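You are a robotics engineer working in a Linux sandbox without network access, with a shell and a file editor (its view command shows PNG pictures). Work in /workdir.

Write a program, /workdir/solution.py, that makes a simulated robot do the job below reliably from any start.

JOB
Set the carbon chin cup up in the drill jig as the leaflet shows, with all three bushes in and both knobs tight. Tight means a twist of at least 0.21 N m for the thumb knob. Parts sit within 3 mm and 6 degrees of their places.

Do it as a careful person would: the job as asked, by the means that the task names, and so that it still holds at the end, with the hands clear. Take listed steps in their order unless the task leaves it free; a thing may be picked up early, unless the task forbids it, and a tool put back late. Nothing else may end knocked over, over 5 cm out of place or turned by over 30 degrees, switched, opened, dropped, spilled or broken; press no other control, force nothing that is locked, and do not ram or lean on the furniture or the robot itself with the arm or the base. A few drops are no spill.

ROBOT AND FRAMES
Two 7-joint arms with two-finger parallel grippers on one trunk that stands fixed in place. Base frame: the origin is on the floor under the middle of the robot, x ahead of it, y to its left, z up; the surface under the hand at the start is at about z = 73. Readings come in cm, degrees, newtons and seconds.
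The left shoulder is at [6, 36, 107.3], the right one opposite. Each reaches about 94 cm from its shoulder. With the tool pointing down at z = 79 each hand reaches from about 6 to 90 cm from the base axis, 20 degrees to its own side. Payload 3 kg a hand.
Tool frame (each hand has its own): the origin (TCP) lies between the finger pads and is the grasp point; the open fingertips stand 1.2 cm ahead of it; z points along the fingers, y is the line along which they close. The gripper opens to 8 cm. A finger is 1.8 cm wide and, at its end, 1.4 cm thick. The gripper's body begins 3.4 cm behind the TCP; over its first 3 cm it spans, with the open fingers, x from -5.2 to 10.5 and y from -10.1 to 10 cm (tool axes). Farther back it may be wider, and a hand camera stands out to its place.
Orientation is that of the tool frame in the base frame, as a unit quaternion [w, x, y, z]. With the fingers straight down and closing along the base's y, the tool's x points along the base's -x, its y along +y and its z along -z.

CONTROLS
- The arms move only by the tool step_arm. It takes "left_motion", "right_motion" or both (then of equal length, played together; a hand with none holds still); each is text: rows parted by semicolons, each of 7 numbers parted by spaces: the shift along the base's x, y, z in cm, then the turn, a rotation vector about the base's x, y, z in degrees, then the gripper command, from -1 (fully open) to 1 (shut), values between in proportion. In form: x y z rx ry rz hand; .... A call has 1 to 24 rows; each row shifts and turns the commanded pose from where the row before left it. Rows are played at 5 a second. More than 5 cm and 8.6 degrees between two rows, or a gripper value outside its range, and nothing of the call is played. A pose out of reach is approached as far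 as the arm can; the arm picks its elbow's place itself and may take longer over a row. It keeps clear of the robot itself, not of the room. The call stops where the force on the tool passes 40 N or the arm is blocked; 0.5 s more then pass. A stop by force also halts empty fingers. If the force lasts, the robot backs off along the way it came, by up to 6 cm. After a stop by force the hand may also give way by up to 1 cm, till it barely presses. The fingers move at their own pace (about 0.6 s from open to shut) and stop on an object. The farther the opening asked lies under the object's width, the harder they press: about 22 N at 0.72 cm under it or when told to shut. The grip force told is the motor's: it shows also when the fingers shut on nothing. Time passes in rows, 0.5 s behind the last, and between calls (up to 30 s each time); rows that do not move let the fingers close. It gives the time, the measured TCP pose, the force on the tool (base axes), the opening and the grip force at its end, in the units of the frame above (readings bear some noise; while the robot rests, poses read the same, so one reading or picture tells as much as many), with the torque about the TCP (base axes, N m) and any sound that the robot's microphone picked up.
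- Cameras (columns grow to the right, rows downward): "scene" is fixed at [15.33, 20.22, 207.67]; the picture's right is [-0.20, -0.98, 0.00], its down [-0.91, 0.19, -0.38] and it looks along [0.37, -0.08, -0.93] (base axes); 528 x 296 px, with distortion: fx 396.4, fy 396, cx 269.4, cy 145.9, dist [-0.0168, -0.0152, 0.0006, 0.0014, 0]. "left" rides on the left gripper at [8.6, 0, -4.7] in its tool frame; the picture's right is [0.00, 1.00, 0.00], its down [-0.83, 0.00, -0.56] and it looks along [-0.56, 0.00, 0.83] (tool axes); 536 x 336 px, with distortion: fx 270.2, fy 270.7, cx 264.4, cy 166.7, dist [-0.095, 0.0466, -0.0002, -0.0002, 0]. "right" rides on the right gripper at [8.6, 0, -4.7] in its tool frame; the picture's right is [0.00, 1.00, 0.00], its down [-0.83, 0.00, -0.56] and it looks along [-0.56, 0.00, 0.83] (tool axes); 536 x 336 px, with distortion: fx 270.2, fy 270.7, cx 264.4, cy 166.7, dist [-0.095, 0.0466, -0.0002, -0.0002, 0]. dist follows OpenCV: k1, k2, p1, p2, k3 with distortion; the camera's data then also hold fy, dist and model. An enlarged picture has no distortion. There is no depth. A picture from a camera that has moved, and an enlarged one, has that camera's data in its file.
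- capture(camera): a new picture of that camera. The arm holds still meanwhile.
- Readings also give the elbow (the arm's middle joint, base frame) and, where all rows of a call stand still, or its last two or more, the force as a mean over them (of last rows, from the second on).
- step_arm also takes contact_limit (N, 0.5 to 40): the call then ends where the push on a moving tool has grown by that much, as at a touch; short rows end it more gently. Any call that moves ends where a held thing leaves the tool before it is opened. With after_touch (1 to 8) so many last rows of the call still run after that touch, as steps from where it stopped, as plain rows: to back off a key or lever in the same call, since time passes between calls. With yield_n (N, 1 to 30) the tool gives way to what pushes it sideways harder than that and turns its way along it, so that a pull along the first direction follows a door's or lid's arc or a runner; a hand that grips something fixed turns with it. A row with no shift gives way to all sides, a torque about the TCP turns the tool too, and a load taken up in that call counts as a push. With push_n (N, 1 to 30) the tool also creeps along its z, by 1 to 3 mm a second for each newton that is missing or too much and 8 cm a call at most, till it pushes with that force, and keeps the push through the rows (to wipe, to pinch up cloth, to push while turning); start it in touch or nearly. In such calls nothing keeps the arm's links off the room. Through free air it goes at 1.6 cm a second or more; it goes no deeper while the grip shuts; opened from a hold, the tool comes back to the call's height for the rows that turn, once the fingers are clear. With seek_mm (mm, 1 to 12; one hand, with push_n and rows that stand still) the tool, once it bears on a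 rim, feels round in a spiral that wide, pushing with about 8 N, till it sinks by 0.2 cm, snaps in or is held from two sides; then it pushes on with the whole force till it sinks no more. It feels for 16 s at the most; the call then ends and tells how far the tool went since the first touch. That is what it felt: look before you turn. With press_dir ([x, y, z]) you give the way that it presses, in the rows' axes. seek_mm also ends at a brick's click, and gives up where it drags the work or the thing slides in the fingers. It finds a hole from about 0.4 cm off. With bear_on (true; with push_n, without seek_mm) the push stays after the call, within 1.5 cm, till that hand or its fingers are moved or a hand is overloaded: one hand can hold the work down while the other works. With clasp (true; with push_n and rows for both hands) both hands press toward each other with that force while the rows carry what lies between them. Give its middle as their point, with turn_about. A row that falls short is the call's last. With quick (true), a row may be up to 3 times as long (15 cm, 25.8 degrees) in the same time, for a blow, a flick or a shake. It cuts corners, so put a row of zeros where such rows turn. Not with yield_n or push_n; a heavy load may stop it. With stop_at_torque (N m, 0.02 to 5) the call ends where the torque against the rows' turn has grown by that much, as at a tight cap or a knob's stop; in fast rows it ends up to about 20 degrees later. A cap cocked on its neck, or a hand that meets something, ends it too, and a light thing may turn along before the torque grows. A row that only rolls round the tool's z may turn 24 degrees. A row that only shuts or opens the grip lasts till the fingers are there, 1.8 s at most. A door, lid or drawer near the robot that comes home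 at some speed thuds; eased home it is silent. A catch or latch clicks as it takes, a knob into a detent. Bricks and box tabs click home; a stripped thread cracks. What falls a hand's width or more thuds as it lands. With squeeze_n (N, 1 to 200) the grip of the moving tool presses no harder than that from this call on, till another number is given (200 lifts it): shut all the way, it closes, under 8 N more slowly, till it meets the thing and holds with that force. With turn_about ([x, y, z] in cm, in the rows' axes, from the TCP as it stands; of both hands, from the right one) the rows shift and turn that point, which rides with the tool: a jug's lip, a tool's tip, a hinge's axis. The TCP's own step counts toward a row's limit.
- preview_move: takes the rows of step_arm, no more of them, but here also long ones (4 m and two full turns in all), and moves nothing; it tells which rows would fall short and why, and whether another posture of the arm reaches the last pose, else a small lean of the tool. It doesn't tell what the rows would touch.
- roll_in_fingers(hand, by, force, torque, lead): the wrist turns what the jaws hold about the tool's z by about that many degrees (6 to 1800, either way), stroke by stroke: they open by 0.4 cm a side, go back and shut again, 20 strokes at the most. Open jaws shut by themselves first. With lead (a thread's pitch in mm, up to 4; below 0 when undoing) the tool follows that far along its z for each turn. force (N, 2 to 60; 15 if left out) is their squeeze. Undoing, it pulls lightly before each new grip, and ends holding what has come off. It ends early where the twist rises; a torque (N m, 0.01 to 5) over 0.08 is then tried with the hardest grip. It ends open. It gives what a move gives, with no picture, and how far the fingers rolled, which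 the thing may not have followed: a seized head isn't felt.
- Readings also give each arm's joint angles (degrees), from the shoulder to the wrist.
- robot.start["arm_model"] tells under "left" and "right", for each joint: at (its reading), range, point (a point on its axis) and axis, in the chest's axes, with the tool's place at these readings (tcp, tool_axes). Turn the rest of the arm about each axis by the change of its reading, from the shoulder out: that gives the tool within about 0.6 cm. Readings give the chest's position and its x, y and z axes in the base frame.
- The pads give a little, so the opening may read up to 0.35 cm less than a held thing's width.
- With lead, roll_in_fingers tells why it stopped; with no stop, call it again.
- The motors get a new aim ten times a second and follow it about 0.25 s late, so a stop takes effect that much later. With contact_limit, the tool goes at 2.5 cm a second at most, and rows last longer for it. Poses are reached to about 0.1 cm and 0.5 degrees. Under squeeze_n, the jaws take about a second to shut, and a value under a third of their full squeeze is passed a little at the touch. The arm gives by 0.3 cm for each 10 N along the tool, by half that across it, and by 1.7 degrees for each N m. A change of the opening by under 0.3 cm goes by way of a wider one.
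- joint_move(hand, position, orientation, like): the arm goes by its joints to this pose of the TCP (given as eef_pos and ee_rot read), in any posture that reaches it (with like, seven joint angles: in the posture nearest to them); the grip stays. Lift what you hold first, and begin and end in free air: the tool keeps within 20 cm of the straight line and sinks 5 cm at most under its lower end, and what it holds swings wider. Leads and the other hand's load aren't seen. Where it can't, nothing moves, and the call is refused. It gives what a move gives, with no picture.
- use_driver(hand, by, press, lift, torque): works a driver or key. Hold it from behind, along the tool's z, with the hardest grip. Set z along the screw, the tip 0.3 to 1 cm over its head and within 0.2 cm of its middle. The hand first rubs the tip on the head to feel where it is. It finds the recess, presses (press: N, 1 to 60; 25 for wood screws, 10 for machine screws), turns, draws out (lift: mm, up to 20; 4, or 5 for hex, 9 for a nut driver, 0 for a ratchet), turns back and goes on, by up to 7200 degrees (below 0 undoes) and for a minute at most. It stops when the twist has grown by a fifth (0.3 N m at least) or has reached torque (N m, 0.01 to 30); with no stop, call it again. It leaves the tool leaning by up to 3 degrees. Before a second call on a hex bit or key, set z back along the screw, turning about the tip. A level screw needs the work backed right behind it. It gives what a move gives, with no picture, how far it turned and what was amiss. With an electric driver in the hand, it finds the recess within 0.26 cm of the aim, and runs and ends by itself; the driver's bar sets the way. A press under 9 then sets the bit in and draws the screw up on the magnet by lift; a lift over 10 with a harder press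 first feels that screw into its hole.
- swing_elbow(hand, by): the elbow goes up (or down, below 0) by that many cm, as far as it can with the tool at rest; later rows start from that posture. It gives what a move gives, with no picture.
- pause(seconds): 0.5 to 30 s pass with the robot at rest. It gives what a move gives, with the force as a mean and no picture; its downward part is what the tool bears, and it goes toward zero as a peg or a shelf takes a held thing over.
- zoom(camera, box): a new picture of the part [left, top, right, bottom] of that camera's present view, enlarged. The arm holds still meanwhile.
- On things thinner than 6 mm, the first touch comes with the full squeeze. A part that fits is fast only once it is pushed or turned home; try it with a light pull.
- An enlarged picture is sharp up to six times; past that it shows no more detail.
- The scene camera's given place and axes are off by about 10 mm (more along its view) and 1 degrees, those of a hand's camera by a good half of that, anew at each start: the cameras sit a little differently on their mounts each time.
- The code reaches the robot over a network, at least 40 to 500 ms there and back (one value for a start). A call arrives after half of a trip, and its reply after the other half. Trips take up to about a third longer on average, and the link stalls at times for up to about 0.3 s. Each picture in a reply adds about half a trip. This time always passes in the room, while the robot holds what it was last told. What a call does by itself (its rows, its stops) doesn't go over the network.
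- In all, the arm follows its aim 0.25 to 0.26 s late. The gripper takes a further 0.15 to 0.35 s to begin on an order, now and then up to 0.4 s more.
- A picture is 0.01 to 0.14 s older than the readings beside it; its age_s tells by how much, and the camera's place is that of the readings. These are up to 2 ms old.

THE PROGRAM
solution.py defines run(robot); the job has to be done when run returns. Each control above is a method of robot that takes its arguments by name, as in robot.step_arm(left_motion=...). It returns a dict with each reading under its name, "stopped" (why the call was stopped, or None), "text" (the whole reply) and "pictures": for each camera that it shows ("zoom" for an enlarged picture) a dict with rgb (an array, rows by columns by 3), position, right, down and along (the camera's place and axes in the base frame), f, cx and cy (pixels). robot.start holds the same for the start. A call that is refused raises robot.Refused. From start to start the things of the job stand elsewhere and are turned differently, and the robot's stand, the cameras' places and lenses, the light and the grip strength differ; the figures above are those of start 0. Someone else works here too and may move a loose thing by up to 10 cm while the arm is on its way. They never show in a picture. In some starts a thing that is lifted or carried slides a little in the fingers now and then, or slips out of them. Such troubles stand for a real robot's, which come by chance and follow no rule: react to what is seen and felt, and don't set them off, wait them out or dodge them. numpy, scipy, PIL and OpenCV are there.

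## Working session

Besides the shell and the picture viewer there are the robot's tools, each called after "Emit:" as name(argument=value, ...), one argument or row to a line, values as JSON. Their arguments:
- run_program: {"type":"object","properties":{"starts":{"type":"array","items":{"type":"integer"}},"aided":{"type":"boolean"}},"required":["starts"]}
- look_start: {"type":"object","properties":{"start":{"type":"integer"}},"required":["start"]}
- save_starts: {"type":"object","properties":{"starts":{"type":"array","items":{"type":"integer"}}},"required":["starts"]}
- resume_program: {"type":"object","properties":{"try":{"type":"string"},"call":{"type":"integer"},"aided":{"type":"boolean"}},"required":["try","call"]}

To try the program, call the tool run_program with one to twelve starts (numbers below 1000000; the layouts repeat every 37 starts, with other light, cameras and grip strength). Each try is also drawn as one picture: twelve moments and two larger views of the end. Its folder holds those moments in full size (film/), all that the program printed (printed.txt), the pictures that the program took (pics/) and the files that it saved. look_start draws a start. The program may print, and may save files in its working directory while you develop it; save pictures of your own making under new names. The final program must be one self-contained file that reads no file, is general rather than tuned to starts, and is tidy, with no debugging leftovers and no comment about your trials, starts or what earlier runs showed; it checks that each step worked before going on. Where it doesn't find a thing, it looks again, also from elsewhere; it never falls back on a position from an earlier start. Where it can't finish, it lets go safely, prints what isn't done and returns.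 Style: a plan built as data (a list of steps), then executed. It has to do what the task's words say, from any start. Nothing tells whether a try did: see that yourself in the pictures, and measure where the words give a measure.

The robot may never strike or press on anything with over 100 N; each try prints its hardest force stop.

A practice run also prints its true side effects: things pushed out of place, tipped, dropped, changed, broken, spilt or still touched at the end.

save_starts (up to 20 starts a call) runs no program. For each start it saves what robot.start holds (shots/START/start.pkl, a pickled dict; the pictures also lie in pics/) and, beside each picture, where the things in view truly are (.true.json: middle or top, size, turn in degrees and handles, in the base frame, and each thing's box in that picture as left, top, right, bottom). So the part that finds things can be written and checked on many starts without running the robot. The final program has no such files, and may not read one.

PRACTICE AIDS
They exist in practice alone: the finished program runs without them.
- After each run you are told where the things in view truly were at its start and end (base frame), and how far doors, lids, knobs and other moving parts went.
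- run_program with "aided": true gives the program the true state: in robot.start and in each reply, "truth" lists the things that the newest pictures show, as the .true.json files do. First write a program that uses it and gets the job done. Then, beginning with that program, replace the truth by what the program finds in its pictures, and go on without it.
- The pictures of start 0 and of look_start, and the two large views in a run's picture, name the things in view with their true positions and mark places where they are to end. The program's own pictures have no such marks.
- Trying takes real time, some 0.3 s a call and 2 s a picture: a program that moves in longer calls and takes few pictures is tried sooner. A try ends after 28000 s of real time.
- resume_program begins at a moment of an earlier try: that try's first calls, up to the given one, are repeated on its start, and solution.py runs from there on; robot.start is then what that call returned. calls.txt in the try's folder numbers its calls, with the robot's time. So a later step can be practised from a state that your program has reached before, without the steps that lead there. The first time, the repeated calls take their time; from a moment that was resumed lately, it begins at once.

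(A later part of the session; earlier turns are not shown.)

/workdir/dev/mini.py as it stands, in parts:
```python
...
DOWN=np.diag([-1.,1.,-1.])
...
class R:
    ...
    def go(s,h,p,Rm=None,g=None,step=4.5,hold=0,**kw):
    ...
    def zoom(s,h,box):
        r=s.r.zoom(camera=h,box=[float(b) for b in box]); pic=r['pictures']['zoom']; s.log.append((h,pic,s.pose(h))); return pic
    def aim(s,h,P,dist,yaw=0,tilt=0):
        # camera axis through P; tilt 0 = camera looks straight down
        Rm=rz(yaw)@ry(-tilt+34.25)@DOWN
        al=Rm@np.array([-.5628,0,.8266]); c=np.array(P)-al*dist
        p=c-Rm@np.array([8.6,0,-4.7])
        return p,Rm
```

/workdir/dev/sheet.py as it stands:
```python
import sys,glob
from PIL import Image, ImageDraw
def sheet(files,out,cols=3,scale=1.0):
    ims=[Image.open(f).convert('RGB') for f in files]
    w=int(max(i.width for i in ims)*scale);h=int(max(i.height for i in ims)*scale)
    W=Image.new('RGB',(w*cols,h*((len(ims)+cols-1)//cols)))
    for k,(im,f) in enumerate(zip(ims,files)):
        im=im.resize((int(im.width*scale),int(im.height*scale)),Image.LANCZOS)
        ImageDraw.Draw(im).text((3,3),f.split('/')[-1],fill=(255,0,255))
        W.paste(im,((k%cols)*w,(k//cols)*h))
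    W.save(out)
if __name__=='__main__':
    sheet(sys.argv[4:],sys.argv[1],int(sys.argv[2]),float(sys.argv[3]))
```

Emit:
run_program(
  starts=[0,1,2],
)

```text
start 0: the program ran to its end; ended at 38 s after 35 calls; force stops 0; side effects: none; picture: runs/004_start0/film.png
truly, at the start (base frame, cm): dowel pin middle [75.8, 17.2, 75.8], turned -167.0 degrees; dowel pin middle [71.0, 11.4, 75.8], turned -171.0 degrees; green form middle [68.9, 44.3, 76.1], turned 126.0 degrees; carbon chin cup middle [51.7, 45.1, 75.5], turned -131.0 degrees; drill template middle [80.1, -12.1, 74.4], turned 159.0 degrees; red drill bush middle [63.8, -5.0, 75.2], turned 138.0 degrees; yellow drill bush middle [55.4, -16.2, 75.2], turned 137.0 degrees; red drill bush middle [47.4, 19.2, 75.2], turned -70.0 degrees; thumb knob middle [46.5, -27.1, 74.2], turned -81.0 degrees; thumb knob middle [45.5, -6.8, 75.1], turned 50.0 degrees; drill jig base middle [59.3, 12.0, 78.7], turned -90.0 degrees; drill jig kit board middle [60.8, 12.0, 74.2], turned -90.0 degrees; drill jig leaflet middle [91.1, 18.5, 86.3], turned -93.0 degrees
truly, at the end (base frame, cm): dowel pin middle [75.8, 17.2, 75.8], turned -167.0 degrees; dowel pin middle [71.0, 11.4, 75.8], turned -171.0 degrees; green form middle [68.9, 44.3, 76.1], turned 126.0 degrees; carbon chin cup middle [51.7, 45.1, 75.5], turned -131.0 degrees; drill template middle [80.1, -12.1, 74.4], turned 159.0 degrees; red drill bush middle [63.8, -5.0, 75.2], turned 138.0 degrees; red drill bush middle [47.4, 19.2, 75.2], turned -70.0 degrees; thumb knob middle [46.5, -27.1, 74.2], turned -81.0 degrees; thumb knob middle [45.5, -6.8, 75.1], turned 50.0 degrees; drill jig base middle [59.3, 12.0, 78.7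], turned -90.0 degrees; drill jig kit board middle [60.8, 12.0, 74.2], turned -90.0 degrees; drill jig leaflet middle [91.1, 18.5, 86.3], turned -93.0 degrees
[ 50.          -5.2750882  109.46380364] [ 50.2   -5.01 109.59] [29.0, -8.8, -5.1, 134.6, 70.2, 52.5, -111.6]
real 18.60847783088684
[0, 0, 0, 0, 0, 0, 0.5] 1 [52.06, 18.03, 100.0] [0.001, -0.001, 1.0, 0.003] 20.6
[0, 0, 0, 0, 0, 0, 0.5] 3 [52.06, 18.03, 100.0] [0.001, -0.001, 1.0, 0.003] 21.8
[0, 0, 0, 0, 0, 0, 0.5] 1 [52.06, 18.03, 100.0] [0.001, -0.001, 1.0, 0.003] 22.5
[0.05, 0, 0, 0, 0, 0, 0.5] 1 [52.18, 18.0, 100.01] [0.001, -0.001, 1.0, 0.003] 23.3
[0.05, 0, 0, 0, 0, 0, 0.5] 1 [52.17, 18.0, 100.01] [0.001, -0.001, 1.0, 0.003] 24.1
[0.05, 0, 0, 0, 0, 0, 0.5] 1 [52.17, 18.0, 100.01] [0.001, -0.001, 1.0, 0.003] 24.8
[0.05, 0, 0, 0, 0, 0, 0.5] 1 [52.3, 18.09, 100.0] [0.001, -0.001, 1.0, 0.003] 25.6
[0, 0.05, 0, 0, 0, 0, 0.5] 1 [52.2, 18.12, 100.01] [0.001, -0.001, 1.0, 0.003] 26.3
[0, 0.05, 0, 0, 0, 0, 0.5] 1 [52.32, 18.17, 100.02] [0.001, -0.001, 1.0, 0.003] 27.1
[0, 0.05, 0, 0, 0, 0, 0.5] 1 [52.31, 18.18, 100.02] [0.001, -0.001, 1.0, 0.003] 27.8
[0, 0.05, 0, 0, 0, 0, 0.5] 1 [52.32, 18.18, 100.02] [0.001, -0.001, 1.0, 0.003] 28.6
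[0, 0, 0, 0, 0, 0.2, 0.5] 1 [52.35, 18.28, 99.99] [0.001, -0.001, 1.0, 0.003] 29.3
[0, 0, 0, 0, 0, 0.2, 0.5] 1 [52.32, 18.19, 100.01] [0.001, -0.005, 1.0, 0.003] 30.1
[0, 0, 0, 0, 0, 0.2, 0.5] 1 [52.31, 18.19, 99.99] [0.001, -0.005, 1.0, 0.003] 30.9
[4, 0, 0, 0, 0, 0, 0.5] 2 [60.31, 18.24, 100.06] [-0.001, -0.005, 1.0, 0.003] 31.8
[0, 0, 0, 0, 0, 0, 0.5] 1 [60.31, 18.23, 100.06] [0.001, -0.005, 1.0, 0.003] 32.5
[0, 0, 0, 0, 0, 0, 0.5] 1 [60.31, 18.23, 100.06] [0.001, -0.005, 1.0, 0.003] 33.3
[0, 0, -4, 0, 0, 0, 0.5] 2 [60.23, 18.34, 92.19] [0.001, -0.004, 1.0, 0.003] 34.3
[0, 0, 0, 0, 0, 0, 0.5] 1 [60.26, 18.33, 92.14] [0.001, -0.005, 1.0, 0.003] 35.0
[0, 0, 0, 0, 0, 0, 0.5] 1 [60.26, 18.33, 92.14] [0.001, -0.005, 1.0, 0.003] 35.8
[60.26, 18.33, 92.14]
real 34.32665181159973
{'stopped': None, 'text': 'left hand would fall short: row 1, 2 (row 1: the arm is stretched; short by 15.8 cm and 0.0 degrees; no clear posture reaches the last pose from here)', 'left hand would fall short': 'row 1, 2 (row 1: the arm is stretched; short by 15.8 cm and 0.0 degrees; no clear posture reaches the last pose from here)', 'pictures': {}}
{'stopped': None, 'text': 'every row is in reach', 'every row is in reach': '', 'pictures': {}}

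start 1: the program ran to its end; ended at 43 s after 35 calls; force stops 0; side effects: none; picture: runs/004_start1/film.png
truly, at the start (base frame, cm): dowel pin middle [55.1, 2.0, 75.8], turned 57.0 degrees; dowel pin middle [53.8, -12.6, 75.8], turned -36.0 degrees; green form middle [77.2, 32.4, 76.1], turned 171.0 degrees; carbon chin cup middle [72.9, 20.4, 75.5], turned -168.0 degrees; drill template middle [71.0, -24.2, 74.6], turned 175.0 degrees; red drill bush middle [71.1, -30.5, 75.2], turned 124.0 degrees; yellow drill bush middle [56.5, -1.6, 75.2], turned 89.0 degrees; red drill bush middle [68.0, -34.8, 75.2], turned -46.0 degrees; thumb knob middle [56.1, -43.4, 74.1], turned 117.0 degrees; thumb knob middle [47.0, -36.4, 74.1], turned 16.0 degrees; drill jig base middle [64.3, -3.0, 78.7], turned -90.0 degrees; drill jig kit board middle [65.8, -3.0, 74.2], turned -90.0 degrees
truly, at the end (base frame, cm): dowel pin middle [55.1, 2.0, 75.8], turned 57.0 degrees; dowel pin middle [53.8, -12.6, 75.8], turned -36.0 degrees; green form middle [77.2, 32.4, 76.1], turned 171.0 degrees; carbon chin cup middle [72.9, 20.4, 75.5], turned -168.0 degrees; drill template middle [71.0, -24.2, 74.6], turned 175.0 degrees; red drill bush middle [71.1, -30.5, 75.2], turned 124.0 degrees; yellow drill bush middle [56.5, -1.6, 75.2], turned 89.0 degrees; red drill bush middle [68.0, -34.8, 75.2], turned -46.0 degrees; thumb knob middle [56.1, -43.4, 74.1], turned 117.0 degrees; thumb knob middle [47.0, -36.4, 74.1], turned 16.0 degrees; drill jig base middle [64.3, -3.0, 78.7], turned -90.0 degrees; drill jig kit board middle [65.8, -3.0, 74.2], turned -90.0 degrees
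[ 50.          -5.2750882  109.46380364] [ 50.08  -5.29 109.37] [38.4, -9.2, -14.4, 135.2, 69.2, 51.5, -111.8]
real 19.96178698539734
[0, 0, 0, 0, 0, 0, 0.5] 1 [52.03, 17.93, 100.03] [0.003, 0.004, 1.0, 0.002] 22.8
[0, 0, 0, 0, 0, 0, 0.5] 3 [52.03, 17.93, 100.03] [0.003, 0.004, 1.0, 0.002] 24.1
[0, 0, 0, 0, 0, 0, 0.5] 1 [52.03, 17.93, 100.03] [0.003, 0.004, 1.0, 0.002] 25.0
[0.05, 0, 0, 0, 0, 0, 0.5] 1 [52.03, 17.93, 100.03] [0.003, 0.004, 1.0, 0.002] 25.9
[0.05, 0, 0, 0, 0, 0, 0.5] 1 [52.17, 17.96, 100.04] [0.002, 0.004, 1.0, 0.002] 26.7
[0.05, 0, 0, 0, 0, 0, 0.5] 1 [52.16, 17.95, 100.05] [0.003, 0.004, 1.0, 0.002] 27.6
[0.05, 0, 0, 0, 0, 0, 0.5] 1 [52.18, 17.94, 99.91] [0.003, 0.004, 1.0, 0.002] 28.5
[0, 0.05, 0, 0, 0, 0, 0.5] 1 [52.24, 18.01, 99.9] [0.003, 0.003, 1.0, 0.002] 29.4
[0, 0.05, 0, 0, 0, 0, 0.5] 1 [52.19, 18.08, 100.01] [0.003, 0.004, 1.0, 0.002] 30.3
[0, 0.05, 0, 0, 0, 0, 0.5] 1 [52.25, 18.14, 99.96] [0.003, 0.004, 1.0, 0.002] 31.1
[0, 0.05, 0, 0, 0, 0, 0.5] 1 [52.19, 18.23, 99.96] [0.003, 0.004, 1.0, 0.002] 32.0
[0, 0, 0, 0, 0, 0.2, 0.5] 1 [52.19, 18.23, 99.96] [0.003, -0.001, 1.0, 0.002] 32.9
[0, 0, 0, 0, 0, 0.2, 0.5] 1 [52.19, 18.23, 99.96] [0.003, -0.001, 1.0, 0.002] 33.8
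[0, 0, 0, 0, 0, 0.2, 0.5] 1 [52.27, 18.13, 100.04] [0.003, -0.001, 1.0, 0.002] 34.7
[4, 0, 0, 0, 0, 0, 0.5] 2 [60.09, 18.22, 100.11] [-0.001, -0.005, 1.0, -0.002] 35.8
[0, 0, 0, 0, 0, 0, 0.5] 1 [60.09, 18.23, 100.07] [0.001, -0.005, 1.0, -0.002] 36.6
[0, 0, 0, 0, 0, 0, 0.5] 1 [60.09, 18.23, 100.07] [0.001, -0.005, 1.0, -0.002] 37.5
[0, 0, -4, 0, 0, 0, 0.5] 2 [60.07, 18.19, 92.02] [0.001, -0.005, 1.0, -0.002] 38.6
[0, 0, 0, 0, 0, 0, 0.5] 1 [60.07, 18.19, 91.98] [0.001, -0.005, 1.0, -0.002] 39.5
[0, 0, 0, 0, 0, 0, 0.5] 1 [60.07, 18.19, 91.98] [0.001, -0.005, 1.0, -0.002] 40.4
[60.07, 18.19, 91.98]
real 37.020925521850586
{'stopped': None, 'text': 'left hand would fall short: row 1, 2 (row 1: the arm is stretched; short by 15.6 cm and 0.0 degrees; no clear posture reaches the last pose from here)', 'left hand would fall short': 'row 1, 2 (row 1: the arm is stretched; short by 15.6 cm and 0.0 degrees; no clear posture reaches the last pose from here)', 'pictures': {}}
{'stopped': None, 'text': 'every row is in reach', 'every row is in reach': '', 'pictures': {}}

start 2: the program ran to its end; ended at 46 s after 35 calls; force stops 0; side effects: none; picture: runs/004_start2/film.png
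truly, at the start (base frame, cm): dowel pin middle [50.6, 35.5, 75.8], turned 100.0 degrees; dowel pin middle [52.2, 17.6, 75.8], turned 154.0 degrees; green form middle [68.3, 48.1, 76.1], turned 2.0 degrees; carbon chin cup middle [71.2, 38.6, 75.5], turned 180.0 degrees; drill template middle [68.1, -15.5, 74.6], turned -86.0 degrees; red drill bush middle [55.3, -32.7, 73.9], turned -163.0 degrees; yellow drill bush middle [72.3, 8.3, 75.2], turned -117.0 degrees; red drill bush middle [48.2, -25.0, 75.2], turned 120.0 degrees; thumb knob middle [43.6, 14.5, 74.2], turned 146.0 degrees; thumb knob middle [75.1, -18.6, 75.1], turned -85.0 degrees; drill jig base middle [59.3, 12.0, 78.7], turned -90.0 degrees; drill jig kit board middle [60.8, 12.0, 74.2], turned -90.0 degrees
truly, at the end (base frame, cm): dowel pin middle [50.6, 35.5, 75.8], turned 100.0 degrees; dowel pin middle [52.2, 17.6, 75.8], turned 154.0 degrees; green form middle [68.3, 48.1, 76.1], turned 2.0 degrees; carbon chin cup middle [71.2, 38.6, 75.5], turned 180.0 degrees; drill template middle [68.1, -15.5, 74.6], turned -86.0 degrees; yellow drill bush middle [72.3, 8.3, 75.2], turned -117.0 degrees; thumb knob middle [43.6, 14.5, 74.2], turned 146.0 degrees; thumb knob middle [75.1, -18.6, 75.1], turned -85.0 degrees; drill jig base middle [59.3, 12.0, 78.7], turned -90.0 degrees; drill jig kit board middle [60.8, 12.0, 74.2], turned -90.0 degrees; drill jig leaflet middle [90.4, 22.3, 86.3], turned -87.0 degrees
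[ 50.          -5.2750882  109.46380364] [ 49.96  -5.31 109.53] [66.2, -12.5, -40.4, 135.8, 64.1, 46.6, -109.2]
real 20.34435510635376
[0, 0, 0, 0, 0, 0, 0.5] 1 [52.09, 17.95, 100.08] [0.0, -0.002, 1.0, 0.001] 24.0
[0, 0, 0, 0, 0, 0, 0.5] 3 [52.09, 17.95, 100.08] [0.0, -0.002, 1.0, 0.002] 25.3
[0, 0, 0, 0, 0, 0, 0.5] 1 [52.09, 17.95, 100.08] [0.0, -0.002, 1.0, 0.002] 26.2
[0.05, 0, 0, 0, 0, 0, 0.5] 1 [52.09, 17.95, 100.08] [0.0, -0.002, 1.0, 0.002] 27.2
[0.05, 0, 0, 0, 0, 0, 0.5] 1 [52.09, 17.95, 100.08] [0.0, -0.002, 1.0, 0.001] 28.1
[0.05, 0, 0, 0, 0, 0, 0.5] 1 [52.17, 18.04, 100.09] [0.0, -0.002, 1.0, 0.001] 29.1
[0.05, 0, 0, 0, 0, 0, 0.5] 1 [52.25, 17.97, 100.08] [0.0, -0.002, 1.0, 0.002] 30.1
[0, 0.05, 0, 0, 0, 0, 0.5] 1 [52.33, 18.05, 100.07] [0.0, -0.002, 1.0, 0.001] 31.0
[0, 0.05, 0, 0, 0, 0, 0.5] 1 [52.24, 18.14, 100.09] [0.0, -0.002, 1.0, 0.001] 31.9
[0, 0.05, 0, 0, 0, 0, 0.5] 1 [52.32, 18.2, 100.08] [0.0, -0.002, 1.0, 0.001] 32.8
[0, 0.05, 0, 0, 0, 0, 0.5] 1 [52.25, 18.27, 100.09] [0.0, -0.002, 1.0, 0.001] 33.8
[0, 0, 0, 0, 0, 0.2, 0.5] 1 [52.25, 18.26, 100.09] [0.0, -0.002, 1.0, 0.002] 34.7
[0, 0, 0, 0, 0, 0.2, 0.5] 1 [52.33, 18.18, 99.99] [0.0, -0.002, 1.0, 0.002] 35.6
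[0, 0, 0, 0, 0, 0.2, 0.5] 1 [52.34, 18.19, 100.0] [0.0, -0.006, 1.0, 0.002] 36.5
[4, 0, 0, 0, 0, 0, 0.5] 2 [60.15, 18.15, 100.07] [-0.002, -0.006, 1.0, 0.002] 37.7
[0, 0, 0, 0, 0, 0, 0.5] 1 [60.2, 18.1, 100.06] [0.0, -0.006, 1.0, 0.002] 38.6
[0, 0, 0, 0, 0, 0, 0.5] 1 [60.2, 18.1, 100.06] [0.0, -0.006, 1.0, 0.002] 39.5
[0, 0, -4, 0, 0, 0, 0.5] 2 [60.22, 18.26, 92.11] [0.0, -0.006, 1.0, 0.002] 40.6
[0, 0, 0, 0, 0, 0, 0.5] 1 [60.22, 18.26, 92.08] [0.0, -0.006, 1.0, 0.002] 41.6
[0, 0, 0, 0, 0, 0, 0.5] 1 [60.22, 18.26, 92.09] [0.0, -0.006, 1.0, 0.002] 42.5
[60.22, 18.26, 92.09]
real 38.5068998336792
{'stopped': None, 'text': 'left hand would fall short: row 1, 2 (row 1: the arm is stretched; short by 15.8 cm and 0.0 degrees; no clear posture reaches the last pose from here)', 'left hand would fall short': 'row 1, 2 (row 1: the arm is stretched; short by 15.8 cm and 0.0 degrees; no clear posture reaches the last pose from here)', 'pictures': {}}
{'stopped': None, 'text': 'every row is in reach', 'every row is in reach': '', 'pictures': {}}
```

```bash
cd /workdir; ls -la --time-style=full-iso runs; d=$(ls -d runs/*start0 | tail -1); cat $d/printed.txt; python3 dev/sheet.py pics/a.png 2 1.4 $d/pics/*zoom.png
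```

```text
total 28
drwxr-xr-x 7 agent agent 4096 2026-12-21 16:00:15.179376107 +0000 .
drwxr-xr-x 7 agent agent 4096 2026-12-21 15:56:36.835368581 +0000 ..
drwxr-xr-x 4 agent agent 4096 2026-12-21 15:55:30.523366296 +0000 002_start0
drwxr-xr-x 4 agent agent 4096 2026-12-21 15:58:01.327371493 +0000 003_start0
drwxr-xr-x 4 agent agent 4096 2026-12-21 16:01:00.347377663 +0000 004_start0
drwxr-xr-x 4 agent agent 4096 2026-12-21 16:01:02.823377749 +0000 004_start1
drwxr-xr-x 4 agent agent 4096 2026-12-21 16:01:05.003377824 +0000 004_start2
[ 50.          -5.2750882  109.46380364] [ 50.2   -5.01 109.59] [29.0, -8.8, -5.1, 134.6, 70.2, 52.5, -111.6]
real 18.60847783088684
[0, 0, 0, 0, 0, 0, 0.5] 1 [52.06, 18.03, 100.0] [0.001, -0.001, 1.0, 0.003] 20.6
[0, 0, 0, 0, 0, 0, 0.5] 3 [52.06, 18.03, 100.0] [0.001, -0.001, 1.0, 0.003] 21.8
[0, 0, 0, 0, 0, 0, 0.5] 1 [52.06, 18.03, 100.0] [0.001, -0.001, 1.0, 0.003] 22.5
[0.05, 0, 0, 0, 0, 0, 0.5] 1 [52.18, 18.0, 100.01] [0.001, -0.001, 1.0, 0.003] 23.3
[0.05, 0, 0, 0, 0, 0, 0.5] 1 [52.17, 18.0, 100.01] [0.001, -0.001, 1.0, 0.003] 24.1
[0.05, 0, 0, 0, 0, 0, 0.5] 1 [52.17, 18.0, 100.01] [0.001, -0.001, 1.0, 0.003] 24.8
[0.05, 0, 0, 0, 0, 0, 0.5] 1 [52.3, 18.09, 100.0] [0.001, -0.001, 1.0, 0.003] 25.6
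[0, 0.05, 0, 0, 0, 0, 0.5] 1 [52.2, 18.12, 100.01] [0.001, -0.001, 1.0, 0.003] 26.3
[0, 0.05, 0, 0, 0, 0, 0.5] 1 [52.32, 18.17, 100.02] [0.001, -0.001, 1.0, 0.003] 27.1
[0, 0.05, 0, 0, 0, 0, 0.5] 1 [52.31, 18.18, 100.02] [0.001, -0.001, 1.0, 0.003] 27.8
[0, 0.05, 0, 0, 0, 0, 0.5] 1 [52.32, 18.18, 100.02] [0.001, -0.001, 1.0, 0.003] 28.6
[0, 0, 0, 0, 0, 0.2, 0.5] 1 [52.35, 18.28, 99.99] [0.001, -0.001, 1.0, 0.003] 29.3
[0, 0, 0, 0, 0, 0.2, 0.5] 1 [52.32, 18.19, 100.01] [0.001, -0.005, 1.0, 0.003] 30.1
[0, 0, 0, 0, 0, 0.2, 0.5] 1 [52.31, 18.19, 99.99] [0.001, -0.005, 1.0, 0.003] 30.9
[4, 0, 0, 0, 0, 0, 0.5] 2 [60.31, 18.24, 100.06] [-0.001, -0.005, 1.0, 0.003] 31.8
[0, 0, 0, 0, 0, 0, 0.5] 1 [60.31, 18.23, 100.06] [0.001, -0.005, 1.0, 0.003] 32.5
[0, 0, 0, 0, 0, 0, 0.5] 1 [60.31, 18.23, 100.06] [0.001, -0.005, 1.0, 0.003] 33.3
[0, 0, -4, 0, 0, 0, 0.5] 2 [60.23, 18.34, 92.19] [0.001, -0.004, 1.0, 0.003] 34.3
[0, 0, 0, 0, 0, 0, 0.5] 1 [60.26, 18.33, 92.14] [0.001, -0.005, 1.0, 0.003] 35.0
[0, 0, 0, 0, 0, 0, 0.5] 1 [60.26, 18.33, 92.14] [0.001, -0.005, 1.0, 0.003] 35.8
[60.26, 18.33, 92.14]
real 34.32665181159973
{'stopped': None, 'text': 'left hand would fall short: row 1, 2 (row 1: the arm is stretched; short by 15.8 cm and 0.0 degrees; no clear posture reaches the last pose from here)', 'left hand would fall short': 'row 1, 2 (row 1: the arm is stretched; short by 15.8 cm and 0.0 degrees; no clear posture reaches the last pose from here)', 'pictures': {}}
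{'stopped': None, 'text': 'every row is in reach', 'every row is in reach': '', 'pictures': {}}
```

View /workdir/pics/a.png

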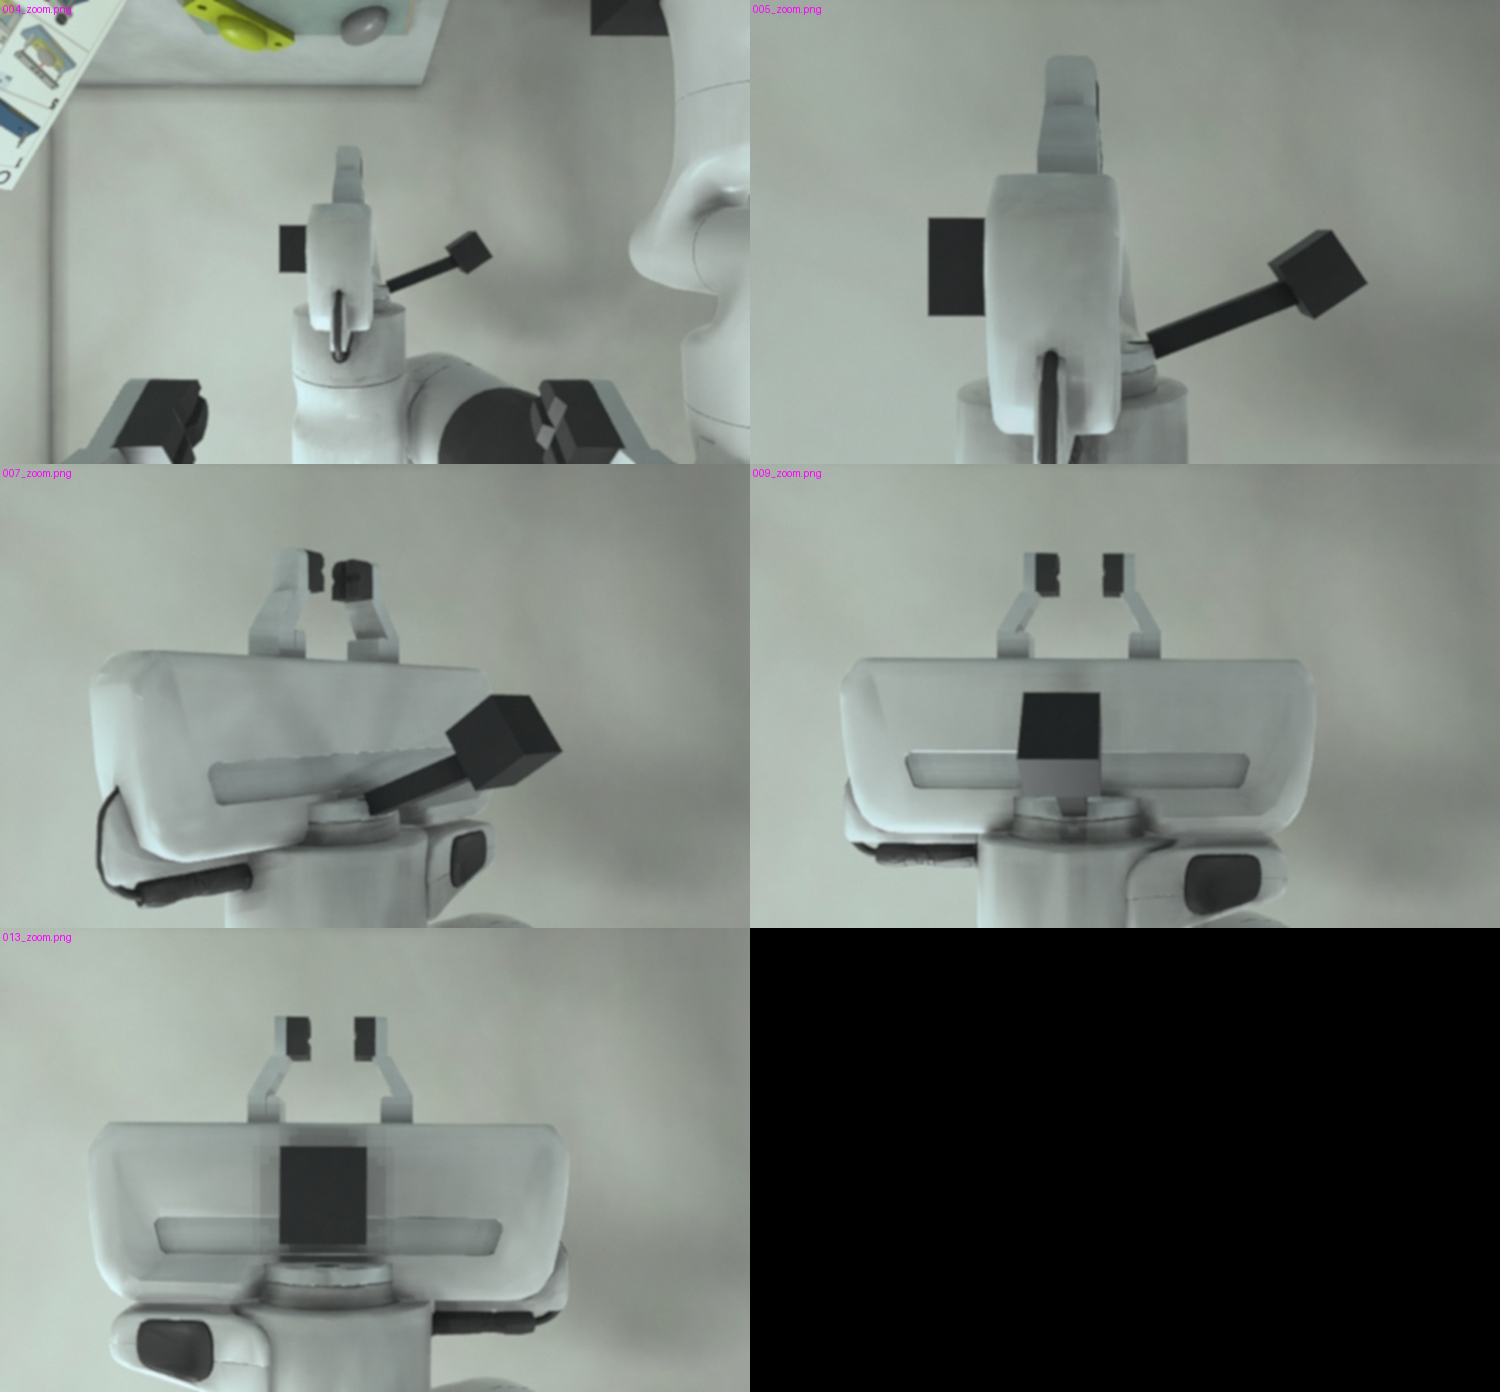

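```bash
cd /workdir; python3 - <<'E'
import pickle,numpy as np,glob
from scipy.spatial.transform import Rotation as Rot
np.set_printoptions(precision=3,suppress=True,linewidth=150)
for f in ['runs/003_start0/log.pkl','runs/004_start1/log.pkl','runs/004_start2/log.pkl']:
  L=pickle.load(open(f,'rb'))
  for e in L[:22]:
    h,pic,(p,R)=e[:3]
    C=np.stack([pic['right'],pic['down'],pic['along']],1)
    print(h,R.T@(pic['position']-p),Rot.from_matrix(R.T@C).as_euler('xyz',degrees=True),pic['f'],pic['cx'],pic['cy'],pic['rgb'].shape,pic['age_s'])
for i in range(8):
    d=pickle.load(open(f'shots/{i}/start.pkl','rb'))
    for h in('left','right'):
        pic=d['pictures'][h];q=d[h+'_ee_rot'];R=Rot.from_quat([*q[1:],q[0]]).as_matrix();p=np.array(d[h+'_eef_pos'])
        C=np.stack([pic['right'],pic['down'],pic['along']],1)
        print(i,h,R.T@(pic['position']-p),Rot.from_matrix(R.T@C).as_euler('xyz',degrees=True),pic['f'],pic['cx'],pic['cy'],pic.get('dist'))
E
python3 -c "import cv2,scipy,numpy;print(cv2.__version__,scipy.__version__,numpy.__version__)"
```

```text
left [ 8.541  0.037 -4.687] [-34.168   0.006  89.978] 865.8 633.0 -236.8 (332, 536, 3) 0.032
left [ 8.55  0.03 -4.67] [-34.216  -0.008  89.881] 270.2 264.4 166.7 (336, 536, 3) 0.034
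left [ 8.55  0.03 -4.67] [-34.216  -0.008  89.881] 799.6 266.0 -188.0 (332, 536, 3) 0.048
left [ 8.523  0.006 -4.705] [-34.212  -0.018  89.894] 479.1 267.8 165.7 (332, 536, 3) 0.034
left [ 8.57   0.047 -4.688] [-34.234  -0.016  89.929] 479.1 267.8 165.7 (332, 536, 3) 0.037
left [ 8.607  0.014 -4.629] [-34.353   0.095  89.959] 1230.8 267.9 165.8 (332, 536, 3) 0.039
left [ 8.49   0.02  -4.675] [-34.136   0.009  89.932] 785.1 267.9 165.8 (332, 536, 3) 0.043
left [ 8.598  0.063 -4.663] [-34.268   0.011  89.98 ] 899.6 268.1 165.8 (332, 536, 3) 0.049
left [ 8.537  0.015 -4.706] [-34.317  -0.087  89.974] 623.6 267.8 165.8 (332, 536, 3) 0.049
left [ 8.559  0.    -4.673] [-34.269   0.097  89.848] 623.6 267.8 165.8 (332, 536, 3) 0.044
left [ 8.586  0.028 -4.661] [-34.223  -0.005  89.968] 1584.6 267.9 165.8 (332, 536, 3) 0.048
left [ 8.608  0.023 -4.659] [-34.223   0.113  89.888] 1645.0 267.9 165.8 (332, 536, 3) 0.035
right [ 8.467 -0.013 -4.862] [-34.26    0.083  89.964] 1584.6 267.9 165.8 (332, 536, 3) 0.025
right [ 8.605  0.002 -4.89 ] [-34.226   0.001  89.944] 1584.6 267.9 165.8 (332, 536, 3) 0.03
right [ 8.483  0.004 -4.847] [-34.317   0.004  89.93 ] 1584.6 267.9 165.8 (332, 536, 3) 0.049
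right [ 8.612 -0.015 -4.895] [-34.199  -0.069  89.958] 1584.6 267.9 165.8 (332, 536, 3) 0.028
right [ 8.576 -0.051 -4.864] [-34.318   0.029  90.01 ] 556.9 267.8 165.7 (332, 536, 3) 0.047
right [ 8.573 -0.    -4.902] [-34.264  -0.     89.922] 556.9 267.8 165.7 (332, 536, 3) 0.048
right [ 8.521  0.01  -4.838] [-34.088   0.09   90.091] 288.8 267.8 165.7 (332, 536, 3) 0.02
right [ 8.521  0.01  -4.838] [-34.083   0.09   90.091] 592.2 267.8 165.8 (332, 536, 3) 0.034
right [ 8.527  0.01  -4.827] [-34.149   0.013  90.057] 515.6 267.8 165.8 (332, 536, 3) 0.039
right [ 8.527  0.01  -4.827] [-34.149   0.013  90.057] 515.6 267.8 165.8 (332, 536, 3) 0.043
right [ 8.521  0.01  -4.819] [-34.149   0.018  90.053] 515.6 267.8 165.8 (332, 536, 3) 0.043
right [ 8.521 -0.056 -4.84 ] [-34.218  -0.019  90.146] 288.8 267.8 165.7 (332, 536, 3) 0.037
right [ 8.512 -0.046 -4.845] [-34.218  -0.021  90.154] 592.2 267.8 165.8 (332, 536, 3) 0.04
right [ 8.512 -0.056 -4.845] [-34.218  -0.021  90.154] 515.6 267.8 165.8 (332, 536, 3) 0.023
right [ 8.512 -0.056 -4.845] [-34.218  -0.021  90.154] 515.6 267.8 165.8 (332, 536, 3) 0.048
right [ 8.507 -0.056 -4.837] [-34.218  -0.021  90.154] 515.6 267.8 165.8 (332, 536, 3) 0.023
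0 left [ 8.53  0.02 -4.66] [-34.249  -0.002  89.892] 270.2 264.4 166.7 [-0.095  0.047 -0.    -0.     0.   ]
0 right [ 8.49 -0.02 -4.88] [-34.275  -0.005  89.87 ] 270.2 264.4 166.7 [-0.095  0.047 -0.    -0.     0.   ]
1 left [ 8.55  0.   -4.68] [-34.175  -0.079  89.955] 270.2 264.4 166.7 [-0.095  0.047 -0.    -0.     0.   ]
1 right [ 8.6  -0.06 -4.82] [-34.154  -0.076  89.945] 270.2 264.4 166.7 [-0.095  0.047 -0.    -0.     0.   ]
2 left [ 8.51  0.03 -4.56] [-34.13   -0.021  90.056] 270.2 264.4 166.7 [-0.095  0.047 -0.    -0.     0.   ]
2 right [ 8.51 -0.05 -4.89] [-34.113  -0.034  90.085] 270.2 264.4 166.7 [-0.095  0.047 -0.    -0.     0.   ]
3 left [ 8.54  0.03 -4.68] [-34.183   0.022  90.041] 270.2 264.4 166.7 [-0.095  0.047 -0.    -0.     0.   ]
3 right [ 8.55 -0.02 -4.85] [-34.179   0.012  90.062] 270.2 264.4 166.7 [-0.095  0.047 -0.    -0.     0.   ]
4 left [ 8.62  0.01 -4.66] [-34.213   0.     89.928] 270.2 264.4 166.7 [-0.095  0.047 -0.    -0.     0.   ]
4 right [ 8.6  0.1 -4.9] [-34.229   0.016  89.917] 270.2 264.4 166.7 [-0.095  0.047 -0.    -0.     0.   ]
5 left [ 8.58  -0.003 -4.64 ] [-34.138   0.057  90.138] 270.2 264.4 166.7 [-0.095  0.047 -0.    -0.     0.   ]
5 right [ 8.6  -0.09 -4.86] [-34.151   0.054  90.023] 270.2 264.4 166.7 [-0.095  0.047 -0.    -0.     0.   ]
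6 left [ 8.56 -0.04 -4.69] [-34.172   0.029  89.931] 270.2 264.4 166.7 [-0.095  0.047 -0.    -0.     0.   ]
6 right [ 8.6   -0.073 -4.85 ] [-34.159   0.011  90.039] 270.2 264.4 166.7 [-0.095  0.047 -0.    -0.     0.   ]
7 left [ 8.53   0.037 -4.66 ] [-34.27   -0.021  90.13 ] 270.2 264.4 166.7 [-0.095  0.047 -0.    -0.     0.   ]
7 right [ 8.51 -0.03 -4.89] [-34.254  -0.011  90.032] 270.2 264.4 166.7 [-0.095  0.047 -0.    -0.     0.   ]
4.12.0 1.16.1 2.3.5
```

```bash
cd /workdir; cat > dev/e3.py <<'E'
def run(robot):
    import os
    m=R(robot)
    b=[t for t in robot.start['truth'] if 'base' in t['name']][0]['centre']
    P=[b[0],b[1]+6.4,76]
    m.go('right',[45,-40,100],DOWN)
    p,Rm=m.aim('left',P,20,0,20)
    m.go('left',p,Rm,hold=3)
    cmd=np.zeros(6); out=[]
    def rows(*r):
        nonlocal cmd
        for x in r: cmd=cmd+np.array(x[:6])
        m.last=robot.step_arm(left_motion=';'.join(' '.join(map(str,x)) for x in r))
        z=robot.zoom(camera='left',box=[264.4-45,166.7-28,264.4+45,166.7+28])
        out.append((cmd.copy(),m.last['left_eef_pos'],m.last['left_ee_rot'],m.last['left_joint angles'],z['pictures']['zoom'],{k:v for k,v in z.items() if k not in('pictures','truth')}))
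    Z=[0,0,0,0,0,0,-1]
    rows(Z);rows(Z,Z)
    for k in range(5): rows([.04,0,0,0,0,0,-1],Z)
    for k in range(5): rows([0,.04,0,0,0,0,-1],Z)
    for k in range(3): rows([-.04,-.04,0,0,0,0,-1],Z)
    for d in ([4,0,0],[-4,0,0],[0,4,0],[0,-4,0],[0,0,4],[2,2,2]):
        rows([*d,0,0,0,-1],[*d,0,0,0,-1],[*(-np.array(d)),0,0,0,-1],[*(-np.array(d)),0,0,0,-1])
        rows(Z,Z)
    pickle.dump(out,open('log.pkl','wb'))
    print(os.cpu_count(),os.getcwd(),os.uname(),os.environ)
E
cat dev/mini.py dev/e3.py > solution.py
```

```text
(no output)
```

Emit:
run_program(
  starts=[0],
  aided=true,
)

```text
start 0: the program ran to its end; ended at 33 s after 56 calls; force stops 0; side effects: none; picture: runs/005_start0/film.png
truly, at the start (base frame, cm): dowel pin middle [75.8, 17.2, 75.8], turned -167.0 degrees; dowel pin middle [71.0, 11.4, 75.8], turned -171.0 degrees; green form middle [68.9, 44.3, 76.1], turned 126.0 degrees; carbon chin cup middle [51.7, 45.1, 75.5], turned -131.0 degrees; drill template middle [80.1, -12.1, 74.4], turned 159.0 degrees; red drill bush middle [63.8, -5.0, 75.2], turned 138.0 degrees; yellow drill bush middle [55.4, -16.2, 75.2], turned 137.0 degrees; red drill bush middle [47.4, 19.2, 75.2], turned -70.0 degrees; thumb knob middle [46.5, -27.1, 74.2], turned -81.0 degrees; thumb knob middle [45.5, -6.8, 75.1], turned 50.0 degrees; drill jig base middle [59.3, 12.0, 78.7], turned -90.0 degrees; drill jig kit board middle [60.8, 12.0, 74.2], turned -90.0 degrees; drill jig leaflet middle [91.1, 18.5, 86.3], turned -93.0 degrees
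truly, at the end (base frame, cm): dowel pin middle [75.8, 17.2, 75.8], turned -167.0 degrees; dowel pin middle [71.0, 11.4, 75.8], turned -171.0 degrees; green form middle [68.9, 44.3, 76.1], turned 126.0 degrees; carbon chin cup middle [51.7, 45.1, 75.5], turned -131.0 degrees; drill template middle [80.1, -12.1, 74.4], turned 159.0 degrees; red drill bush middle [63.8, -5.0, 75.2], turned 138.0 degrees; yellow drill bush middle [55.4, -16.2, 75.2], turned 137.0 degrees; red drill bush middle [47.4, 19.2, 75.2], turned -70.0 degrees; thumb knob middle [46.5, -27.1, 74.2], turned -81.0 degrees; thumb knob middle [45.5, -6.8, 75.1], turned 50.0 degrees; drill jig base middle [59.3, 12.0, 78.7], turned -90.0 degrees; drill jig kit board middle [60.8, 12.0, 74.2], turned -90.0 degrees; drill jig leaflet middle [91.1, 18.5, 86.3], turned -93.0 degrees
```

```bash
cd /workdir; d=$(ls -d runs/*start0 | tail -1); python3 - $d <<'E'
import pickle,sys,numpy as np,cv2
np.set_printoptions(precision=3,suppress=True,linewidth=200)
L=pickle.load(open(sys.argv[1]+'/log.pkl','rb'))
print(L[0][5])
def hole(pic):
    g=cv2.GaussianBlur(pic['rgb'][...,2].astype(np.float32),(0,0),1.5)
    m=(g<0.62*np.median(g)).astype(np.uint8)
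    n,lab,st,c=cv2.connectedComponentsWithStats(m)
    k=1+np.argmin(np.hypot(c[1:,0]-268,c[1:,1]-166)+1000*(st[1:,4]<2000))
    u,v=c[k]
    d=pic['along']+pic['right']*(u-pic['cx'])/pic['f']+pic['down']*(v-pic['cy'])/pic['f']
    return pic['position']+d*(76-pic['position'][2])/d[2],(u,v),d
H0,uv0,d0=hole(L[0][4])
for c,p,q,j,pic,_ in L:
    H,uv,d=hole(pic)
    sh=-(np.array(uv)-uv0)/pic['f']*20
    print('cmd',c[:2],'tcp',np.array(p)-L[0][1],'cam',pic['position']-L[0][4]['position'],pic['along']-L[0][4]['along'],'img',np.array([sh[1]/.94,sh[0]]),'hole',(H-H0)[:2],j)
E
```

```text
{'stopped': None, 'text': '5.92 times; it has an f, cx and cy of its own', '5.92 times; it has an f, cx and cy of its own': ''}
cmd [0. 0.] tcp [0. 0. 0.] cam [0. 0. 0.] [0. 0. 0.] img [-0. -0.] hole [0. 0.] [8.5, 24.3, 8.9, 113.1, 0.8, 56.6, 16.6]
cmd [0. 0.] tcp [0.01 0.   0.  ] cam [0.   0.   0.01] [0. 0. 0.] img [-0.001  0.001] hole [ 0.004 -0.002] [8.5, 24.3, 8.9, 113.1, 0.8, 56.6, 16.6]
cmd [0.04 0.  ] tcp [ 0.1  -0.02  0.  ] cam [ 0.08 -0.02 -0.01] [-0. -0.  0.] img [ 0.1   -0.021] hole [-0.028 -0.007] [8.5, 24.4, 8.9, 112.8, 0.8, 56.7, 16.6]
cmd [0.08 0.  ] tcp [ 0.2  -0.03  0.  ] cam [ 0.21 -0.05 -0.01] [0. 0. 0.] img [ 0.191 -0.039] hole [ 0.016 -0.011] [8.5, 24.6, 8.8, 112.6, 0.8, 56.8, 16.7]
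cmd [0.12 0.  ] tcp [ 0.28 -0.06 -0.02] cam [ 0.29 -0.06 -0.02] [0. 0. 0.] img [ 0.288 -0.061] hole [-0.001  0.002] [8.6, 24.7, 8.8, 112.4, 0.8, 56.8, 16.7]
cmd [0.16 0.  ] tcp [ 0.26 -0.15  0.  ] cam [ 0.26 -0.18  0.  ] [0. 0. 0.] img [ 0.272 -0.166] hole [-0.008 -0.013] [8.6, 24.7, 8.9, 112.4, 0.8, 56.8, 16.8]
cmd [0.2 0. ] tcp [ 0.34 -0.19 -0.02] cam [ 0.38 -0.18 -0.03] [0. 0. 0.] img [ 0.362 -0.185] hole [0.006 0.005] [8.6, 24.9, 8.9, 112.1, 0.8, 56.9, 16.8]
cmd [0.2  0.04] tcp [ 0.34 -0.19  0.  ] cam [ 0.38 -0.18 -0.02] [0. 0. 0.] img [ 0.375 -0.187] hole [0.001 0.007] [8.6, 24.9, 8.9, 112.1, 0.8, 56.9, 16.8]
cmd [0.2  0.08] tcp [ 0.34 -0.19 -0.01] cam [ 0.38 -0.18 -0.02] [ 0. -0.  0.] img [ 0.369 -0.185] hole [0.006 0.003] [8.6, 24.9, 8.9, 112.1, 0.8, 56.9, 16.8]
cmd [0.2  0.12] tcp [ 0.39 -0.08  0.  ] cam [ 0.38 -0.06 -0.01] [ 0. -0.  0.] img [ 0.392 -0.087] hole [-0.012  0.024] [8.6, 24.9, 8.8, 112.2, 0.8, 56.9, 16.7]
cmd [0.2  0.16] tcp [0.3  0.02 0.01] cam [ 0.3   0.04 -0.02] [ 0. -0.  0.] img [0.318 0.03 ] hole [-0.021  0.005] [8.5, 24.7, 8.8, 112.4, 0.8, 56.8, 16.6]
cmd [0.2 0.2] tcp [0.3  0.02 0.  ] cam [ 0.3   0.04 -0.03] [ 0. -0.  0.] img [0.314 0.027] hole [-0.025  0.01 ] [8.5, 24.7, 8.8, 112.4, 0.8, 56.8, 16.6]
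cmd [0.16 0.16] tcp [0.3  0.02 0.01] cam [ 0.3   0.04 -0.03] [ 0. -0.  0.] img [0.317 0.026] hole [-0.026  0.009] [8.5, 24.7, 8.8, 112.4, 0.8, 56.8, 16.6]
cmd [0.12 0.12] tcp [ 0.28 -0.05  0.1 ] cam [ 0.31 -0.06  0.08] [ 0.001 -0.     0.   ] img [ 0.34  -0.069] hole [0.009 0.007] [8.6, 24.6, 8.8, 112.4, 0.8, 57.0, 16.7]
cmd [0.08 0.08] tcp [ 0.28 -0.05 -0.02] cam [ 0.27 -0.06 -0.03] [0. 0. 0.] img [ 0.284 -0.063] hole [-0.023  0.004] [8.6, 24.7, 8.8, 112.4, 0.8, 56.8, 16.7]
cmd [0.08 0.08] tcp [ 0.26 -0.06 -0.04] cam [ 0.24 -0.07 -0.05] [0.003 0.    0.001] img [ 0.28 -0.07] hole [-0.004  0.004] [8.7, 24.6, 8.7, 112.6, 0.8, 56.6, 16.7]
cmd [0.08 0.08] tcp [ 0.26 -0.06 -0.04] cam [ 0.26 -0.06 -0.06] [ 0. -0.  0.] img [ 0.259 -0.074] hole [-0.024  0.01 ] [8.7, 24.7, 8.7, 112.4, 0.8, 56.8, 16.6]
cmd [0.08 0.08] tcp [ 0.26 -0.22  0.03] cam [ 0.29 -0.25  0.04] [-0.001 -0.    -0.   ] img [ 0.272 -0.236] hole [ 0.004 -0.021] [8.8, 24.8, 8.7, 112.1, 0.9, 57.1, 16.7]
cmd [0.08 0.08] tcp [ 0.27 -0.21  0.  ] cam [ 0.26 -0.23  0.  ] [ 0. -0.  0.] img [ 0.28  -0.219] hole [-0.016 -0.016] [8.8, 24.7, 8.7, 112.3, 0.9, 56.9, 16.8]
cmd [0.08 0.08] tcp [ 0.3  -0.15  0.07] cam [ 0.33 -0.17  0.04] [-0.     0.003  0.   ] img [ 0.339 -0.123] hole [-0.004  0.003] [8.9, 24.7, 8.6, 112.2, 0.8, 57.0, 16.9]
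cmd [0.08 0.08] tcp [ 0.29 -0.16  0.07] cam [ 0.3  -0.17  0.07] [ 0. -0.  0.] img [ 0.326 -0.167] hole [ 0.004 -0.005] [8.8, 24.7, 8.6, 112.3, 0.9, 56.9, 16.7]
cmd [0.08 0.08] tcp [ 0.24 -0.17 -0.05] cam [ 0.24 -0.16 -0.02] [ 0.    -0.003  0.   ] img [ 0.23  -0.209] hole [0.005 0.   ] [8.8, 24.7, 8.6, 112.5, 1.1, 56.7, 16.5]
cmd [0.08 0.08] tcp [ 0.24 -0.06 -0.01] cam [ 0.25 -0.08 -0.02] [ 0. -0.  0.] img [ 0.262 -0.081] hole [-0.015 -0.001] [8.9, 24.7, 8.5, 112.5, 0.9, 56.8, 16.6]
cmd [0.08 0.08] tcp [ 0.3   0.08 -0.09] cam [ 0.28  0.1  -0.12] [-0.  0.  0.] img [0.247 0.069] hole [-0.019  0.03 ] [8.8, 24.7, 8.4, 112.5, 1.0, 56.7, 16.4]
cmd [0.08 0.08] tcp [ 0.28  0.07 -0.12] cam [ 0.27  0.09 -0.15] [0. 0. 0.] img [0.229 0.063] hole [-0.013  0.027] [8.8, 24.7, 8.4, 112.5, 1.0, 56.6, 16.4]
cmd [0.08 0.08] tcp [ 0.23 -0.11 -0.01] cam [ 0.26 -0.14 -0.03] [0.001 0.001 0.   ] img [ 0.263 -0.101] hole [-0.001 -0.013] [9.1, 24.6, 8.4, 112.4, 0.9, 56.8, 16.7]
cmd [0.08 0.08] tcp [ 0.24 -0.11 -0.01] cam [ 0.26 -0.13 -0.02] [0. 0. 0.] img [ 0.263 -0.113] hole [-0.011 -0.017] [9.0, 24.7, 8.4, 112.4, 1.0, 56.8, 16.6]
```

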